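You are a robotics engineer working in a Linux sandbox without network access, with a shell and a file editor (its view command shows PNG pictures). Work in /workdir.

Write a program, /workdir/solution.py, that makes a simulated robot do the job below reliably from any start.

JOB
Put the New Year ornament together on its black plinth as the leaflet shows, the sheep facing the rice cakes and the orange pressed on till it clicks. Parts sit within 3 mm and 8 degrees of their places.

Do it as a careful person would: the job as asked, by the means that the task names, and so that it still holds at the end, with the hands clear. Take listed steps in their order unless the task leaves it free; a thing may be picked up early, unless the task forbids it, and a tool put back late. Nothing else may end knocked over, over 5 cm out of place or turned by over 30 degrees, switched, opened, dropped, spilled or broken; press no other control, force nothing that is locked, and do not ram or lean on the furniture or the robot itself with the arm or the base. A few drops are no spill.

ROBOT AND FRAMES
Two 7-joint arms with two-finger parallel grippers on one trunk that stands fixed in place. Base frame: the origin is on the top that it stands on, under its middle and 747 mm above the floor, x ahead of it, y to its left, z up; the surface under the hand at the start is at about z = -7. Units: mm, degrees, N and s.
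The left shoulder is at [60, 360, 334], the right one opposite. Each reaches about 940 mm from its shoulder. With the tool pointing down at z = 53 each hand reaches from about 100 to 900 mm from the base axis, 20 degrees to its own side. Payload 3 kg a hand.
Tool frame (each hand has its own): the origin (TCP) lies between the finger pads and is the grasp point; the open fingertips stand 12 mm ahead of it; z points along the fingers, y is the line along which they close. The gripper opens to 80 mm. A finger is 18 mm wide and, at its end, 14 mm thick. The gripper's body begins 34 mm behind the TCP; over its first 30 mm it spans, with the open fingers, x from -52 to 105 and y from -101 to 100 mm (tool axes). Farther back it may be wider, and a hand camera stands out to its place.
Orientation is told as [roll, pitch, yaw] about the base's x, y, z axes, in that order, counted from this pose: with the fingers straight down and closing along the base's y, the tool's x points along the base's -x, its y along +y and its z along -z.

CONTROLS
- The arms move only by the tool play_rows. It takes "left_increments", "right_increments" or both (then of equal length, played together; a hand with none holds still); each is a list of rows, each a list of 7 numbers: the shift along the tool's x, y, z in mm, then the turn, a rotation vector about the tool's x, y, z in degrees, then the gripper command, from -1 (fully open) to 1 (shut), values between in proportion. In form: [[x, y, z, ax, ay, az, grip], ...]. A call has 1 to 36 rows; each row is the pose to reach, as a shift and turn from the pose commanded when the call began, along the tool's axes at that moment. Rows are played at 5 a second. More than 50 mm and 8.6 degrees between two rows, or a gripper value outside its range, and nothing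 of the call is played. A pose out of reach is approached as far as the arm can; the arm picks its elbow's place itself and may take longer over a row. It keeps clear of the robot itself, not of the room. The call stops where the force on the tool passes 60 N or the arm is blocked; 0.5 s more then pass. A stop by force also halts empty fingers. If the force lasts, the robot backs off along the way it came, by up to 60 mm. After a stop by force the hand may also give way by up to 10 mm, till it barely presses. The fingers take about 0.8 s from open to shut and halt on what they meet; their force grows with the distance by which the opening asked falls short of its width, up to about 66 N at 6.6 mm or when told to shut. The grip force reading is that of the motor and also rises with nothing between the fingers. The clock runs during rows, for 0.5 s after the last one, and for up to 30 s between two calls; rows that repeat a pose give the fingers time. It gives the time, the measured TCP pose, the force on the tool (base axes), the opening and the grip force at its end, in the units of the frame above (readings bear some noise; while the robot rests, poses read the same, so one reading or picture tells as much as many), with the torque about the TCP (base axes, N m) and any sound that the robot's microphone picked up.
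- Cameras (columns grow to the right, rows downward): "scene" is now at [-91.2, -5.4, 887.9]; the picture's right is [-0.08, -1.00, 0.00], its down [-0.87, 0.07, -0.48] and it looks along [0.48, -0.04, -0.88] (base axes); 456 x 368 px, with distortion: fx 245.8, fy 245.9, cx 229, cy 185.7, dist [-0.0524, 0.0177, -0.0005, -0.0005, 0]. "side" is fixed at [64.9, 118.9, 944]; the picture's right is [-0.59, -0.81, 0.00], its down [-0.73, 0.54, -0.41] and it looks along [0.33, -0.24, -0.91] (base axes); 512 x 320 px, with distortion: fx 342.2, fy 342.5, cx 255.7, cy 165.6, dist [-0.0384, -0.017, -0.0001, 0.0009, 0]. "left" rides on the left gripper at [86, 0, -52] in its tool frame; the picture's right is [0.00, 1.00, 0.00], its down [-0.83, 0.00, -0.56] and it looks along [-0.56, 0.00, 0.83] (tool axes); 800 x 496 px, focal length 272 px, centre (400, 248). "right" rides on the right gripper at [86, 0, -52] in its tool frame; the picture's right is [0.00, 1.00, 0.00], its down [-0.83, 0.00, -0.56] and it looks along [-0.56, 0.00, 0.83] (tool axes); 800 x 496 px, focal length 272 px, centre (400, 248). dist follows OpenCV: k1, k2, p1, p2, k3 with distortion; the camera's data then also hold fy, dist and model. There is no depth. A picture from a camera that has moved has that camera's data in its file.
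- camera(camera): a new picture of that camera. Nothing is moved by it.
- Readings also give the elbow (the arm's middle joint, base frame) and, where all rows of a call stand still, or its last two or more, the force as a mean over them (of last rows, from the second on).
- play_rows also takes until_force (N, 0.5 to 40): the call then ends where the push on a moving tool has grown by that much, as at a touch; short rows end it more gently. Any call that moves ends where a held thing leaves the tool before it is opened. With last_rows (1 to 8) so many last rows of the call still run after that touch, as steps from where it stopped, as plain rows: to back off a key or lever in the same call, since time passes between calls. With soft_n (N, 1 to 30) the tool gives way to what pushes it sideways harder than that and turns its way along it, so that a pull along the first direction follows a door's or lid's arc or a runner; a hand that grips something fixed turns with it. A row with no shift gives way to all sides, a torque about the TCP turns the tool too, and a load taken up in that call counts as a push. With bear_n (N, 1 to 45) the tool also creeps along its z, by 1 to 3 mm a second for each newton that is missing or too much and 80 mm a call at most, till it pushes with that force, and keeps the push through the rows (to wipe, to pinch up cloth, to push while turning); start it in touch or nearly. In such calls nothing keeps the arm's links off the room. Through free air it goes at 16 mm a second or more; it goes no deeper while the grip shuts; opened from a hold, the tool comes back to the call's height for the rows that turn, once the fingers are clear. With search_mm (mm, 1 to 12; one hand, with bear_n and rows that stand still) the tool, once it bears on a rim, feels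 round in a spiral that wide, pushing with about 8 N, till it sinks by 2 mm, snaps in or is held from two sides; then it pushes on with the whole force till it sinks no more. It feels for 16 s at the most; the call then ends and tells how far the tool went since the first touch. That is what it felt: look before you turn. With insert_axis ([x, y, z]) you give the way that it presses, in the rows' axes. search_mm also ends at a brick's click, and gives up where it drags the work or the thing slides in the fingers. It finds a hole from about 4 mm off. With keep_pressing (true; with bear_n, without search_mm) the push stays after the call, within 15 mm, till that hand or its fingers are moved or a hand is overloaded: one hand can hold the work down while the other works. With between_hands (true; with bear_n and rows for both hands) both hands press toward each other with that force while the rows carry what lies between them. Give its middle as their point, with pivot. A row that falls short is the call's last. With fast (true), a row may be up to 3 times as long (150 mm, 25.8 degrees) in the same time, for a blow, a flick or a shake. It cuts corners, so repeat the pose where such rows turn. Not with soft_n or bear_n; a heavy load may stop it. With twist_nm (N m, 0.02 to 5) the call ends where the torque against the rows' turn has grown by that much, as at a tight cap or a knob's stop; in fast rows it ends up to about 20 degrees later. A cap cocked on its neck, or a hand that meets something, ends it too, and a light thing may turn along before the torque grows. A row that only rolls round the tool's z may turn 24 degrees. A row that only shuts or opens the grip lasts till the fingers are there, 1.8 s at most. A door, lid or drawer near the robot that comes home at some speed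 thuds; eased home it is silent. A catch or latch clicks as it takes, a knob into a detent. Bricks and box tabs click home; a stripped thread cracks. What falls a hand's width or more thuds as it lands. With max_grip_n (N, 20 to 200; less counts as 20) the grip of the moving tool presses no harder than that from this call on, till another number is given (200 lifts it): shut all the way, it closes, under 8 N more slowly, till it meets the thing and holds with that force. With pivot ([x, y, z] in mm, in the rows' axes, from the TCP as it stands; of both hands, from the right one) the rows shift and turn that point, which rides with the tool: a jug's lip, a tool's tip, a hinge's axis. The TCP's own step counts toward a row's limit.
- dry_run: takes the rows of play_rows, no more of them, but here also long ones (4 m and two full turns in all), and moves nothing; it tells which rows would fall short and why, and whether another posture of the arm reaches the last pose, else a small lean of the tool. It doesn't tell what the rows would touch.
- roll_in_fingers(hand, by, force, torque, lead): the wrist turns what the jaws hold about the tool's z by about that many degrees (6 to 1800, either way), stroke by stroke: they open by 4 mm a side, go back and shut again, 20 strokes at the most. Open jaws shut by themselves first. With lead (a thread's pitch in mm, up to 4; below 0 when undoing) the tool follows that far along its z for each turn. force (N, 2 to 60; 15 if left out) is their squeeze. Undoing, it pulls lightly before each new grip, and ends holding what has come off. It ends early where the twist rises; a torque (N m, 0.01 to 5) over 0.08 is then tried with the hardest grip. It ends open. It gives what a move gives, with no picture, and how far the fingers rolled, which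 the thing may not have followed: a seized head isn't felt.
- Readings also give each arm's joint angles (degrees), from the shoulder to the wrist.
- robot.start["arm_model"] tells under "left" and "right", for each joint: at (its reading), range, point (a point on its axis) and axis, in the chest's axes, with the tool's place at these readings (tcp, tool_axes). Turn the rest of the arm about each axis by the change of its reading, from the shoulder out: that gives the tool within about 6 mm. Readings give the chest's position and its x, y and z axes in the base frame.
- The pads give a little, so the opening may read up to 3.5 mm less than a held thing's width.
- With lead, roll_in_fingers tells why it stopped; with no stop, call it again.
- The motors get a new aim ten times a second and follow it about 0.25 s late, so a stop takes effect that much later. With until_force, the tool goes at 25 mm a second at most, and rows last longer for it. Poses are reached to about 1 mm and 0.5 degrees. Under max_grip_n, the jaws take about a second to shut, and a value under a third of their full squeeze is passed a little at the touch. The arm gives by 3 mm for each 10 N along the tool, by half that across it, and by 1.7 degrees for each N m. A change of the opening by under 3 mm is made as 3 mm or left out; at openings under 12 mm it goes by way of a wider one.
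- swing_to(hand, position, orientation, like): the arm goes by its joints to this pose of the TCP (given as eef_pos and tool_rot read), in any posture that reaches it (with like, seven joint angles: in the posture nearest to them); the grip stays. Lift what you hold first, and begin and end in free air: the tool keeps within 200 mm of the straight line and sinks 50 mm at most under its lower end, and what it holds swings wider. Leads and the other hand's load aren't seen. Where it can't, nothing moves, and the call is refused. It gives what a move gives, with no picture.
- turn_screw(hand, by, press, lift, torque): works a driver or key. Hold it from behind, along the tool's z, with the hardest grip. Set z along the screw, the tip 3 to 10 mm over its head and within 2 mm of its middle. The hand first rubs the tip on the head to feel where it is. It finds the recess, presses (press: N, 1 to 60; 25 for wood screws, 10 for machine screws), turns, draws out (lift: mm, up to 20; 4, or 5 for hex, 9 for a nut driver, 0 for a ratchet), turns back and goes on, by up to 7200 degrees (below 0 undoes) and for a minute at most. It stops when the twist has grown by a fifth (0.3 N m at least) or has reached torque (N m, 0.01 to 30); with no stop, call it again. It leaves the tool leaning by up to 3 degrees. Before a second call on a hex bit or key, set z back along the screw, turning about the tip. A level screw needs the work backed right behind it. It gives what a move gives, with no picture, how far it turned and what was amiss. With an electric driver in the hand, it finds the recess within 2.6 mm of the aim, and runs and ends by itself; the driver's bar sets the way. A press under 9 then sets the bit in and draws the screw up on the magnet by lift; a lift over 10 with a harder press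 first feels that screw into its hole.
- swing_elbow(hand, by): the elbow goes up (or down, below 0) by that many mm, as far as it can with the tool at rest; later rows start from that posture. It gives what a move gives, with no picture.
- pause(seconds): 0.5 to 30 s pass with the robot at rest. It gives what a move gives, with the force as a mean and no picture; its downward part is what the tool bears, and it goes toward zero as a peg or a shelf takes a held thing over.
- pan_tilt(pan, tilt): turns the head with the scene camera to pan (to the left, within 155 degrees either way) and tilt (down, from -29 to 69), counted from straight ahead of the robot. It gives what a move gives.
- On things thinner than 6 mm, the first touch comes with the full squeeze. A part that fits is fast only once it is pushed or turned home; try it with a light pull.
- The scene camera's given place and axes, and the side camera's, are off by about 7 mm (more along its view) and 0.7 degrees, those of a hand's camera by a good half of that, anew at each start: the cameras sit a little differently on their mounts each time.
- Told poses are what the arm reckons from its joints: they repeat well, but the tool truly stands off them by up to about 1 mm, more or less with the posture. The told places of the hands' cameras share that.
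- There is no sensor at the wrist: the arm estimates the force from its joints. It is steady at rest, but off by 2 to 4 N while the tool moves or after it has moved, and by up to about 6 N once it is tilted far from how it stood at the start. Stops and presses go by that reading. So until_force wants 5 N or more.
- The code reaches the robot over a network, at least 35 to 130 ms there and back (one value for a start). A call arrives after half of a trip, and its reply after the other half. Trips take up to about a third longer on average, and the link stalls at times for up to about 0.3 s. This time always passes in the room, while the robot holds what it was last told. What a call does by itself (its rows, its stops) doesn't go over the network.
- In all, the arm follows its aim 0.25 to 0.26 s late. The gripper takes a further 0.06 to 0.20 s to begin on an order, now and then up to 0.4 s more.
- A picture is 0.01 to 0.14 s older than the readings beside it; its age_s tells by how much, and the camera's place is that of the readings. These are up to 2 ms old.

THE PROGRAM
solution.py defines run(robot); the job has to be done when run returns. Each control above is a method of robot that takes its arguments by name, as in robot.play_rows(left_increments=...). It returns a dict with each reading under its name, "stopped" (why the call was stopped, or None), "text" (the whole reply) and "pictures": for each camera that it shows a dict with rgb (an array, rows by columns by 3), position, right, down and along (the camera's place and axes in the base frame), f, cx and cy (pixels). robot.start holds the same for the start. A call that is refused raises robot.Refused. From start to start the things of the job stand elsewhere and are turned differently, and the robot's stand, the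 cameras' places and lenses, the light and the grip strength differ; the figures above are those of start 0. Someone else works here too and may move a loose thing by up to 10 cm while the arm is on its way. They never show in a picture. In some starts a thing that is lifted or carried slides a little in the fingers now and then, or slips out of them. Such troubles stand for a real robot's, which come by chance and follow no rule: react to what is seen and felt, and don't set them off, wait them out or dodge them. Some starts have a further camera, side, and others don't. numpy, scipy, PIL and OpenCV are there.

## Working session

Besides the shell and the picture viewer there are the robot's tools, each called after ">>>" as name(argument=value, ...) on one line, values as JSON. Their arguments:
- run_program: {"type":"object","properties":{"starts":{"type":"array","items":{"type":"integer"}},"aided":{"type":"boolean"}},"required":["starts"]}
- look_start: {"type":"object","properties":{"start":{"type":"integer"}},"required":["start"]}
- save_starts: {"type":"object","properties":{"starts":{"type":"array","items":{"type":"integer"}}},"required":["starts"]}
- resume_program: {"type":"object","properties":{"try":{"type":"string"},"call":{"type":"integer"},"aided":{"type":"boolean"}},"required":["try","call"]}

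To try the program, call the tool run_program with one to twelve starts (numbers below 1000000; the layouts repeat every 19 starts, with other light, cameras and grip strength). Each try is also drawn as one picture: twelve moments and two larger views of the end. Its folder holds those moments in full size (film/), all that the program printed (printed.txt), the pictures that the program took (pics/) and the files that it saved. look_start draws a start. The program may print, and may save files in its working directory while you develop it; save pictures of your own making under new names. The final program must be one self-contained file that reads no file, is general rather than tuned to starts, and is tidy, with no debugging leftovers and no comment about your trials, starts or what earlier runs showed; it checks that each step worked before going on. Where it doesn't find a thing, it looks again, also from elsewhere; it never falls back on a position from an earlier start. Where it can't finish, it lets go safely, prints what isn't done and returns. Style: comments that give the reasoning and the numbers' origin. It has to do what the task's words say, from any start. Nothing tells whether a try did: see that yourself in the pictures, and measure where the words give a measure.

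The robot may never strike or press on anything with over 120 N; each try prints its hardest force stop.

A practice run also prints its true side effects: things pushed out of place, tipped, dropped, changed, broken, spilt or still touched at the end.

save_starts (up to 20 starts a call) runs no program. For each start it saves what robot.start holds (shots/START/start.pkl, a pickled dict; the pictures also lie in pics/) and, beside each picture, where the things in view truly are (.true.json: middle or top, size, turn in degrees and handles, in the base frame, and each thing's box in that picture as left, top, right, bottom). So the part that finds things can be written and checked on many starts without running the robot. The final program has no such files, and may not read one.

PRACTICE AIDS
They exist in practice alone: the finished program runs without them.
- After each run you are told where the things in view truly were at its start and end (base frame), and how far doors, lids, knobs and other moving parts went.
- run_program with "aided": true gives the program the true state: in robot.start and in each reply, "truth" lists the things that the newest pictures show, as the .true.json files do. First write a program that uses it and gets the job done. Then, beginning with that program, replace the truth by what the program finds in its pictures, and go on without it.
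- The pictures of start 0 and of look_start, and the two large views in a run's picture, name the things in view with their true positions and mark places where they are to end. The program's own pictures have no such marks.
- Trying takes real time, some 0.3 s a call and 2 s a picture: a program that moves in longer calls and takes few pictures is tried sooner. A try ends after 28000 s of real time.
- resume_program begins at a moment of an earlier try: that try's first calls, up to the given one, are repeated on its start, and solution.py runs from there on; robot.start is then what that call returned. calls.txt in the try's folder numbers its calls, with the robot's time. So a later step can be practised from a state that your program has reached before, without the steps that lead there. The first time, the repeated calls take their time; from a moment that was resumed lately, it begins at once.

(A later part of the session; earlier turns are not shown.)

>>> run_program(starts=[81,82,87,88,89,90,91,92,93,94,95,96], aided=true)

```text
start 81: the program ran to its end; ended at 598 s after 394 calls; force stops 0; side effects: none; picture: runs/043_start81/film.png
truly, at the start (base frame, mm): ornament plinth middle [290.0, -69.0, 50.0], turned -36.0 degrees; large rice cake middle [231.0, 174.0, 16.0], turned -75.0 degrees; small rice cake middle [341.0, -281.0, 14.0], turned -73.0 degrees; gold screen middle [467.0, -309.0, 61.0], turned -73.0 degrees; bamboo decoration middle [259.0, 98.0, 38.0], turned -4.0 degrees; bamboo decoration middle [419.0, -360.0, 44.0], turned 95.0 degrees; greeting sign middle [321.0, 198.0, 36.0], turned -75.0 degrees; clay sheep middle [412.0, -305.0, 24.0], turned 22.0 degrees; wooden orange middle [367.0, 300.0,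 11.0], turned 80.0 degrees; ornament leaflet middle [545.0, 35.0, 131.0], turned -75.0 degrees; yuzu soap middle [516.0, 538.0, 12.0], turned -75.0 degrees; gold screen board middle [401.0, -309.0, 11.0], turned -73.0 degrees; blue t-shirt middle [325.0, 483.0, 10.0], its own corners (two of the hem, then the upper outer ends) [[435.0, 537.0, 10.0], [452.0, 472.0, 7.0], [372.0, 420.0, 8.0], [337.0, 561.0, 10.0]], the middle of its top edge [445.0, 516.0, 6.0], 27% lying open; rice cake board middle [264.0, 223.0, 11.0], turned -75.0 degrees
truly, at the end (base frame, mm): ornament plinth middle [291.0, -71.0, 50.0], turned -36.0 degrees; large rice cake middle [284.0, -80.0, 61.0], turned -75.0 degrees; small rice cake middle [284.0, -80.0, 82.0], turned -159.0 degrees; gold screen middle [322.0, -28.0, 75.0], turned -36.0 degrees; bamboo decoration middle [371.0, -98.0, 58.0], turned -37.0 degrees; bamboo decoration middle [241.0, -2.0, 58.0], turned -35.0 degrees; greeting sign middle [206.0, -57.0, 50.0], turned -37.0 degrees; clay sheep middle [327.0, -146.0, 38.0], turned -37.0 degrees; wooden orange middle [284.0, -80.0, 103.0], turned -38.0 degrees
The ornament is together.

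start 82: the program ran to its end; ended at 617 s after 405 calls; force stops 0; side effects: none; picture: runs/043_start82/film.png
truly, at the start (base frame, mm): ornament plinth middle [274.0, -64.0, 46.0], turned -106.0 degrees; large rice cake middle [295.0, 161.0, 13.0], turned -81.0 degrees; small rice cake middle [360.0, -244.0, 11.0], turned -86.0 degrees; gold screen middle [472.0, -298.0, 56.0], turned -86.0 degrees; bamboo decoration middle [255.0, 242.0, 40.0], turned -170.0 degrees; bamboo decoration middle [438.0, -337.0, 40.0], turned 97.0 degrees; greeting sign middle [383.0, 176.0, 32.0], turned -81.0 degrees; clay sheep middle [429.0, -228.0, 21.0], turned -28.0 degrees; wooden orange middle [345.0, 309.0, 8.0], turned 33.0 degrees; ornament leaflet middle [592.0, 2.0, 129.0], turned -79.0 degrees; yuzu soap middle [610.0, 534.0, 8.0], turned -81.0 degrees; blue t-shirt middle [414.0, 499.0, 8.0], its own corners (two of the hem, then the upper outer ends) [[529.0, 541.0, 8.0], [539.0, 475.0, 5.0], [454.0, 431.0, 6.0], [435.0, 576.0, 8.0]], the middle of its top edge [537.0, 519.0, 4.0], 27% lying open; gold screen board middle [410.0, -283.0, 8.0], turned -86.0 degrees; rice cake board middle [330.0, 205.0, 8.0], turned -81.0 degrees
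truly, at the end (base frame, mm): ornament plinth middle [272.0, -68.0, 46.0], turned -106.0 degrees; large rice cake middle [261.0, -65.0, 56.0], turned -124.0 degrees; small rice cake middle [261.0, -65.0, 76.0], turned -55.0 degrees; gold screen middle [321.0, -82.0, 70.0], turned -106.0 degrees; bamboo decoration middle [318.0, 0.0, 53.0], turned -104.0 degrees; bamboo decoration middle [274.0, -150.0, 53.0], turned -107.0 degrees; greeting sign middle [257.0, 13.0, 46.0], turned -106.0 degrees; clay sheep middle [217.0, -126.0, 34.0], turned -106.0 degrees; wooden orange middle [262.0, -65.0, 97.0], turned 105.0 degrees
orange: the orange is not where it was
The ornament is together.

start 87: the program ran to its end; ended at 643 s after 404 calls; force stops 0; side effects: none; picture: runs/043_start87/film.png
truly, at the start (base frame, mm): 
truly, at the end (base frame, mm): ornament plinth middle [279.0, -48.0, 43.0], turned 82.0 degrees; large rice cake middle [291.0, -50.0, 54.0], turned 155.0 degrees; small rice cake middle [291.0, -49.0, 74.0], turned -44.0 degrees; gold screen middle [227.0, -41.0, 67.0], turned 82.0 degrees; bamboo decoration middle [244.0, -124.0, 51.0], turned 84.0 degrees; bamboo decoration middle [265.0, 36.0, 51.0], turned 83.0 degrees; greeting sign middle [308.0, -129.0, 43.0], turned 82.0 degrees; clay sheep middle [327.0, 20.0, 31.0], turned 82.0 degrees; wooden orange middle [291.0, -49.0, 96.0], turned -70.0 degrees
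orange: the orange is not where it was
The ornament is together.

start 88: the program ran to its end; ended at 660 s after 415 calls; force stops 0; side effects: none; picture: runs/043_start88/film.png
truly, at the start (base frame, mm): ornament plinth middle [260.0, -5.0, 44.0], turned -127.0 degrees; large rice cake middle [229.0, 200.0, 11.0], turned -97.0 degrees; small rice cake middle [270.0, -232.0, 9.0], turned -100.0 degrees; gold screen middle [369.0, -313.0, 56.0], turned -100.0 degrees; bamboo decoration middle [162.0, 259.0, 33.0], turned -146.0 degrees; bamboo decoration middle [329.0, -332.0, 39.0], turned -26.0 degrees; greeting sign middle [321.0, 189.0, 31.0], turned -97.0 degrees; clay sheep middle [201.0, -202.0, 13.0], turned -44.0 degrees; wooden orange middle [356.0, 328.0, 6.0], turned 24.0 degrees; ornament leaflet middle [518.0, 4.0, 127.0], turned -85.0 degrees; blue t-shirt middle [380.0, 499.0, 5.0], its own corners (two of the hem, then the upper outer ends) [[497.0, 533.0, 5.0], [503.0, 467.0, 2.0], [415.0, 429.0, 3.0], [405.0, 574.0, 5.0]], the middle of its top edge [504.0, 511.0, 1.0], 27% lying open; yuzu soap middle [578.0, 521.0, 6.0], turned -85.0 degrees; rice cake board middle [277.0, 234.0, 6.0], turned -97.0 degrees; gold screen board middle [310.0, -283.0, 6.0], turned -100.0 degrees
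truly, at the end (base frame, mm): ornament plinth middle [263.0, -1.0, 44.0], turned -128.0 degrees; large rice cake middle [254.0, 6.0, 56.0], turned -150.0 degrees; small rice cake middle [253.0, 6.0, 76.0], turned 106.0 degrees; gold screen middle [304.0, -34.0, 69.0], turned -128.0 degrees; bamboo decoration middle [233.0, -81.0, 52.0], turned -130.0 degrees; bamboo decoration middle [332.0, 47.0, 52.0], turned -128.0 degrees; greeting sign middle [279.0, 83.0, 44.0], turned -129.0 degrees; clay sheep middle [188.0, -35.0, 33.0], turned -128.0 degrees; wooden orange middle [254.0, 6.0, 97.0], turned 98.0 degrees
The ornament is together.

start 89: the program ran to its end; ended at 670 s after 413 calls; force stops 0; side effects: none; picture: runs/043_start89/film.png
truly, at the start (base frame, mm): ornament plinth middle [299.0, -70.0, 44.0], turned -145.0 degrees; large rice cake middle [293.0, 112.0, 10.0], turned -89.0 degrees; small rice cake middle [294.0, -326.0, 8.0], turned -95.0 degrees; gold screen middle [402.0, -399.0, 56.0], turned -95.0 degrees; bamboo decoration middle [331.0, 275.0, 33.0], turned 3.0 degrees; bamboo decoration middle [398.0, -225.0, 33.0], turned 62.0 degrees; greeting sign middle [388.0, 114.0, 30.0], turned -89.0 degrees; clay sheep middle [268.0, -406.0, 18.0], turned -171.0 degrees; wooden orange middle [397.0, 190.0, 10.0], turned -105.0 degrees; ornament leaflet middle [565.0, -67.0, 125.0], turned -88.0 degrees; blue t-shirt middle [459.0, 430.0, 4.0], its own corners (two of the hem, then the upper outer ends) [[579.0, 455.0, 4.0], [580.0, 389.0, 1.0], [489.0, 357.0, 2.0], [490.0, 503.0, 4.0]], the middle of its top edge [584.0, 433.0, 0.0], 27% lying open; rice cake board middle [337.0, 153.0, 5.0], turned -89.0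 degrees; yuzu soap middle [658.0, 437.0, 4.0], turned -89.0 degrees; gold screen board middle [339.0, -374.0, 5.0], turned -95.0 degrees
truly, at the end (base frame, mm): ornament plinth middle [303.0, -68.0, 44.0], turned -145.0 degrees; large rice cake middle [296.0, -59.0, 56.0], turned -88.0 degrees; small rice cake middle [296.0, -59.0, 76.0], turned 90.0 degrees; gold screen middle [334.0, -112.0, 69.0], turned -145.0 degrees; bamboo decoration middle [251.0, -137.0, 52.0], turned -144.0 degrees; bamboo decoration middle [385.0, -42.0, 52.0], turned -144.0 degrees; greeting sign middle [343.0, 8.0, 44.0], turned -145.0 degrees; clay sheep middle [219.0, -79.0, 32.0], turned -145.0 degrees; wooden orange middle [296.0, -59.0, 98.0], turned -175.0 degrees
The ornament is together.

start 90: the program ran to its end; ended at 731 s after 469 calls; force stops 0; side effects: none; picture: runs/043_start90/film.png
truly, at the start (base frame, mm): 
truly, at the end (base frame, mm): ornament plinth middle [270.0, -15.0, 44.0], turned -177.0 degrees; large rice cake middle [270.0, -4.0, 55.0], turned -162.0 degrees; small rice cake middle [270.0, -5.0, 74.0], turned -125.0 degrees; gold screen middle [274.0, -65.0, 68.0], turned -177.0 degrees; bamboo decoration middle [196.0, -44.0, 52.0], turned -176.0 degrees; bamboo decoration middle [349.0, -35.0, 52.0], turned -177.0 degrees; greeting sign middle [341.0, 26.0, 44.0], turned -177.0 degrees; clay sheep middle [199.0, 18.0, 33.0], turned -177.0 degrees; wooden orange middle [270.0, -4.0, 95.0], turned -105.0 degrees
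bamboo: the fingers did not get round the bamboo
bamboo: the right arm did not get through (out of reach)
large cake: the large cake is not where it was
The ornament is together.

start 91: the program ran to its end; ended at 880 s after 530 calls; force stops 0; side effects: none; picture: runs/043_start91/film.png
truly, at the start (base frame, mm): ornament plinth middle [273.0, 44.0, 50.0], turned -3.0 degrees; large rice cake middle [392.0, 205.0, 16.0], turned -1.0 degrees; small rice cake middle [304.0, -303.0, 14.0], turned -1.0 degrees; gold screen middle [370.0, -190.0, 61.0], turned -1.0 degrees; bamboo decoration middle [465.0, 285.0, 38.0], turned -149.0 degrees; bamboo decoration middle [495.0, -277.0, 14.0], turned -97.0 degrees; greeting sign middle [393.0, 299.0, 36.0], turned -1.0 degrees; clay sheep middle [232.0, -178.0, 18.0], turned -63.0 degrees; wooden orange middle [245.0, 309.0, 10.0], turned -76.0 degrees; ornament leaflet middle [575.0, 21.0, 131.0], turned -94.0 degrees; blue t-shirt middle [482.0, 507.0, 10.0], its own corners (two of the hem, then the upper outer ends) [[602.0, 529.0, 10.0], [601.0, 462.0, 7.0], [510.0, 433.0, 8.0], [515.0, 579.0, 10.0]], the middle of its top edge [606.0, 506.0, 6.0], 27% lying open; yuzu soap middle [681.0, 508.0, 10.0], turned -91.0 degrees; rice cake board middle [353.0, 250.0, 10.0], turned -1.0 degrees
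truly, at the end (base frame, mm): ornament plinth middle [269.0, 44.0, 50.0], turned -3.0 degrees; large rice cake middle [269.0, 31.0, 61.0], turned -23.0 degrees; small rice cake middle [269.0, 31.0, 82.0], turned -51.0 degrees; gold screen middle [272.0, 97.0, 75.0], turned -3.0 degrees; bamboo decoration middle [189.0, 73.0, 58.0], turned -3.0 degrees; bamboo decoration middle [353.0, 66.0, 58.0], turned -2.0 degrees; greeting sign middle [190.0, 8.0, 50.0], turned -2.0 degrees; clay sheep middle [342.0, 1.0, 38.0], turned -3.0 degrees; wooden orange middle [269.0, 32.0, 104.0], turned -7.0 degrees
bamboo: the fingers did not get round the bamboo
bamboo: the fingers did not get round the bamboo
bamboo: the bamboo is turned another way than it seemed
The ornament is together.

start 92: the program ran to its end; ended at 736 s after 444 calls; force stops 0; side effects: none; picture: runs/043_start92/film.png
truly, at the start (base frame, mm): ornament plinth middle [285.0, 115.0, 41.0], turned 17.0 degrees; large rice cake middle [319.0, 306.0, 9.0], turned -108.0 degrees; small rice cake middle [212.0, -63.0, 7.0], turned -109.0 degrees; gold screen middle [294.0, -154.0, 51.0], turned -109.0 degrees; bamboo decoration middle [418.0, 443.0, 30.0], turned -96.0 degrees; bamboo decoration middle [176.0, -221.0, 30.0], turned 171.0 degrees; greeting sign middle [403.0, 279.0, 28.0], turned -108.0 degrees; clay sheep middle [253.0, -114.0, 17.0], turned -56.0 degrees; wooden orange middle [496.0, 344.0, 4.0], turned -174.0 degrees; ornament leaflet middle [543.0, 74.0, 125.0], turned -107.0 degrees; rice cake board middle [370.0, 328.0, 3.0], turned -108.0 degrees; blue t-shirt middle [570.0, 565.0, 3.0], its own corners (two of the hem, then the upper outer ends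) [[692.0, 557.0, 4.0], [675.0, 493.0, 1.0], [580.0, 487.0, 2.0], [619.0, 627.0, 4.0]], the middle of its top edge [690.0, 535.0, 0.0], 27% lying open; gold screen board middle [243.0, -117.0, 3.0], turned -109.0 degrees
truly, at the end (base frame, mm): ornament plinth middle [285.0, 114.0, 41.0], turned 16.0 degrees; large rice cake middle [289.0, 104.0, 51.0], turned 29.0 degrees; small rice cake middle [289.0, 103.0, 71.0], turned 66.0 degrees; gold screen middle [272.0, 162.0, 64.0], turned 16.0 degrees; bamboo decoration middle [353.0, 159.0, 48.0], turned 16.0 degrees; bamboo decoration middle [205.0, 116.0, 48.0], turned 16.0 degrees; greeting sign middle [227.0, 58.0, 41.0], turned 16.0 degrees; clay sheep middle [363.0, 98.0, 30.0], turned 16.0 degrees; wooden orange middle [289.0, 103.0, 91.0], turned 125.0 degrees
bamboo: the bamboo is not where it was
bamboo: the bamboo is not where it was
The ornament is together.

start 93: the program ran to its end; ended at 807 s after 497 calls; force stops 0; side effects: none; picture: runs/043_start93/film.png
truly, at the start (base frame, mm): 
truly, at the end (base frame, mm): ornament plinth middle [309.0, -103.0, 46.0], turned 113.0 degrees; large rice cake middle [319.0, -99.0, 57.0], turned -167.0 degrees; small rice cake middle [319.0, -98.0, 77.0], turned 167.0 degrees; gold screen middle [261.0, -124.0, 70.0], turned 114.0 degrees; bamboo decoration middle [317.0, -187.0, 54.0], turned 114.0 degrees; bamboo decoration middle [253.0, -40.0, 54.0], turned 114.0 degrees; greeting sign middle [374.0, -156.0, 46.0], turned 113.0 degrees; clay sheep middle [315.0, -22.0, 34.0], turned 113.0 degrees; wooden orange middle [319.0, -99.0, 98.0], turned 172.0 degrees
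The ornament is together.

start 94: the program ran to its end; ended at 667 s after 457 calls; force stops 0; side effects: none; picture: runs/043_start94/film.png
truly, at the start (base frame, mm): ornament plinth middle [294.0, -125.0, 50.0], turned 103.0 degrees; large rice cake middle [265.0, 87.0, 17.0], turned -89.0 degrees; small rice cake middle [368.0, -344.0, 15.0], turned -85.0 degrees; gold screen middle [484.0, -396.0, 61.0], turned -85.0 degrees; bamboo decoration middle [194.0, 181.0, 39.0], turned 112.0 degrees; bamboo decoration middle [367.0, -399.0, 44.0], turned 140.0 degrees; greeting sign middle [357.0, 88.0, 36.0], turned -89.0 degrees; clay sheep middle [439.0, -443.0, 25.0], turned 31.0 degrees; wooden orange middle [301.0, 172.0, 17.0], turned 170.0 degrees; gold screen board middle [420.0, -382.0, 11.0], turned -85.0 degrees; ornament leaflet middle [577.0, -71.0, 132.0], turned -77.0 degrees; yuzu soap middle [569.0, 450.0, 29.0], turned 109.0 degrees
truly, at the end (base frame, mm): ornament plinth middle [294.0, -124.0, 50.0], turned 102.0 degrees; large rice cake middle [306.0, -121.0, 61.0], turned 176.0 degrees; small rice cake middle [306.0, -121.0, 81.0], turned -50.0 degrees; gold screen middle [243.0, -134.0, 75.0], turned 102.0 degrees; bamboo decoration middle [287.0, -207.0, 58.0], turned 102.0 degrees; bamboo decoration middle [253.0, -50.0, 58.0], turned 101.0 degrees; greeting sign middle [348.0, -189.0, 50.0], turned 102.0 degrees; clay sheep middle [317.0, -45.0, 38.0], turned 102.0 degrees; wooden orange middle [306.0, -121.0, 102.0], turned 130.0 degrees
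small cake: the small cake is not where it was
small cake: the sheep slipped out of the fingers
The ornament is together.

start 95: the program ran to its end; ended at 583 s after 380 calls; force stops 0; side effects: none; picture: runs/043_start95/film.png
truly, at the start (base frame, mm): ornament plinth middle [352.0, -97.0, 42.0], turned 7.0 degrees; large rice cake middle [294.0, 104.0, 9.0], turned -81.0 degrees; small rice cake middle [356.0, -311.0, 8.0], turned -81.0 degrees; gold screen middle [472.0, -355.0, 53.0], turned -81.0 degrees; bamboo decoration middle [381.0, 53.0, 31.0], turned 26.0 degrees; bamboo decoration middle [520.0, -327.0, 31.0], turned -40.0 degrees; greeting sign middle [383.0, 118.0, 29.0], turned -81.0 degrees; clay sheep middle [448.0, -215.0, 12.0], turned -26.0 degrees; wooden orange middle [253.0, 240.0, 4.0], turned 164.0 degrees; ornament leaflet middle [593.0, -62.0, 126.0], turned -82.0 degrees; gold screen board middle [409.0, -346.0, 4.0], turned -81.0 degrees; blue t-shirt middle [415.0, 420.0, 4.0], its own corners (two of the hem, then the upper outer ends) [[529.0, 462.0, 4.0], [540.0, 397.0, 1.0], [455.0, 353.0, 2.0], [435.0, 497.0, 4.0]], the middle of its top edge [537.0, 441.0, 0.0], 27% lying open; yuzu soap middle [611.0, 456.0, 12.0], turned -81.0 degrees; rice cake board middle [330.0, 148.0, 4.0], turned -81.0 degrees
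truly, at the end (base frame, mm): ornament plinth middle [354.0, -97.0, 42.0], turned 7.0 degrees; large rice cake middle [356.0, -109.0, 53.0], turned 33.0 degrees; small rice cake middle [355.0, -108.0, 72.0], turned -43.0 degrees; gold screen middle [348.0, -47.0, 66.0], turned 7.0 degrees; bamboo decoration middle [273.0, -82.0, 50.0], turned 7.0 degrees; bamboo decoration middle [428.0, -63.0, 50.0], turned 5.0 degrees; greeting sign middle [285.0, -143.0, 42.0], turned 7.0 degrees; clay sheep middle [429.0, -126.0, 31.0], turned 7.0 degrees; wooden orange middle [355.0, -108.0, 93.0], turned -152.0 degrees
The ornament is together.

start 96: the program ran to its end; ended at 920 s after 561 calls; force stops 0; side effects: none; picture: runs/043_start96/film.png
truly, at the start (base frame, mm): ornament plinth middle [216.0, 79.0, 49.0], turned 108.0 degrees; large rice cake middle [253.0, 262.0, 15.0], turned -80.0 degrees; small rice cake middle [308.0, -135.0, 13.0], turned -84.0 degrees; gold screen middle [428.0, -187.0, 60.0], turned -84.0 degrees; bamboo decoration middle [291.0, 419.0, 37.0], turned 136.0 degrees; bamboo decoration middle [483.0, -221.0, 37.0], turned -57.0 degrees; greeting sign middle [345.0, 279.0, 35.0], turned -80.0 degrees; clay sheep middle [374.0, -138.0, 23.0], turned 100.0 degrees; wooden orange middle [315.0, 153.0, 9.0], turned -3.0 degrees; ornament leaflet middle [553.0, 100.0, 130.0], turned -82.0 degrees; blue t-shirt middle [368.0, 582.0, 9.0], its own corners (two of the hem, then the upper outer ends) [[482.0, 627.0, 9.0], [493.0, 561.0, 6.0], [409.0, 516.0, 7.0], [386.0, 659.0, 9.0]], the middle of its top edge [490.0, 606.0, 5.0], 27% lying open; yuzu soap middle [563.0, 622.0, 9.0], turned -80.0 degrees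; rice cake board middle [289.0, 309.0, 9.0], turned -80.0 degrees
truly, at the end (base frame, mm): ornament plinth middle [217.0, 77.0, 49.0], turned 108.0 degrees; large rice cake middle [228.0, 81.0, 60.0], turned 141.0 degrees; small rice cake middle [229.0, 81.0, 81.0], turned -15.0 degrees; gold screen middle [166.0, 61.0, 74.0], turned 108.0 degrees; bamboo decoration middle [168.0, 147.0, 57.0], turned 107.0 degrees; bamboo decoration middle [218.0, -8.0, 57.0], turned 109.0 degrees; greeting sign middle [279.0, 16.0, 49.0], turned 108.0 degrees; clay sheep middle [232.0, 160.0, 37.0], turned 108.0 degrees; wooden orange middle [229.0, 81.0, 103.0], turned -32.0 degrees
screen: the screen slid in the fingers as it was lifted
large cake: the large cake is not where it was
The ornament is together.
```

```bash
cd /workdir && cat dev/build.sh && diff -r src src_v9 && dev/build.sh && wc solution.py && awk 'length>140' solution.py | wc -l && sed -n 1,80p solution.py
```

```text
#!/bin/sh
cd /workdir; cat src/*.py $@ > solution.py; python3 -m py_compile solution.py
  2071  15461 119139 solution.py
0
"""Put the New Year ornament together on its plinth, in the leaflet's order.

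The hands' cameras are first calibrated on the plinth, which also gives the kit's size and the table's height.
Everything else is found by laying models of the kit on their pictures. One arm works at a time: it takes a part
in a grip that has room both where the part lies and at its seat, lines it up with part and socket in one picture,
and lets it down by feel. Each step is then checked in a picture, and taken up again from how things are if a part
has slipped, has been moved or doesn't sit.
"""
import collections
import functools
import heapq
import itertools
import re

import cv2
import numpy as np
from scipy.optimize import least_squares
from scipy.spatial import ConvexHull, cKDTree
from scipy.spatial.transform import Rotation


# ---------------------------------------------------------------- geometry
# A pose is a 4 x 4 matrix; lengths are in mm and angles in degrees.

def frame(shift=(0, 0, 0), turn=(0, 0, 0)):
    """The pose with this origin and this rotation vector."""
    pose = np.eye(4)
    pose[:3, :3] = Rotation.from_rotvec(turn, degrees=True).as_matrix()
    pose[:3, 3] = shift
    return pose


def spin(angle):
    return frame(turn=(0, 0, angle))


def raised(pose, height):
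    return frame((0, 0, height)) @ pose


def backed(pose, way):
    """A tool's pose drawn back along its fingers."""
    return pose @ frame((0, 0, -way))


def carry(pose, points):
    return np.asarray(points, float) @ pose[:3, :3].T + pose[:3, 3]


def turn_of(pose):
    return Rotation.from_matrix(pose[:3, :3]).as_rotvec(degrees=True)


def heading(pose):
    return np.degrees(np.arctan2(pose[1, 0], pose[0, 0]))


def angle_between(a, b):
    return np.degrees(np.arctan2(np.linalg.norm(np.cross(a, b)), np.dot(a, b)))


def turn_between(a, b):
    """The shortest rotation vector that takes direction a to direction b."""
    axis = np.cross(a, b)
    return axis / max(norm(axis), 1e-9) * angle_between(a, b)


def apart(a, b):
    """How many mm and how many degrees lie between two poses."""
    return norm(a[:3, 3] - b[:3, 3]), norm(turn_of(inv(a) @ b))


def wrap(angle):
    return (angle + 180) % 360 - 180


inv, norm = np.linalg.inv, np.linalg.norm
UP = np.array([0., 0., 1.])
DOWN = np.diag([-1., 1., -1., 1.])  # the tool's axes at roll = pitch = yaw = 0
```

```bash
cd /workdir; cat dev/endscore.py
```

```text
# stdin lines: start then 9 x (x y z yaw) in the order plinth, large, small, screen, bamboo, bamboo, sign, sheep, orange
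import sys, numpy as np
names='lar sma scr bam bam sig she ora'.split()
for l in sys.stdin:
    if not l.strip(): continue
    v=l.replace(';',' ').split(); a=np.array(v[1:],float).reshape(9,4); p=a[0]; t=np.radians(p[3]); R=np.array([[np.cos(t),-np.sin(t)],[np.sin(t),np.cos(t)]])
    rel=np.c_[(a[1:,:2]-p[:2])@R,a[1:,2]-p[2]]
    g=np.array([(0,-12,63.5),(0,-12,84.5),(0,54,77.3),(83,26,60.2),(83,26,60.2),(-78,-40,51.8),(74.7,-40,39.9),(0,-12,106.2)])-(0,0,52)
    g[3:5,0]*=np.sign(rel[3:5,0]); s=(rel*g).sum()/(g*g).sum(); e=np.linalg.norm(rel-s*g,axis=1); y=(a[1:,3]-p[3]+180)%360-180
    print(v[0],'s=%.3f'%s,'worst %.1f mm (%s)'%(e.max(),names[e.argmax()]),'%.0f deg'%np.abs(y[2:7]).max(),'orange dz %.1f'%(rel-s*g)[7,2])
```

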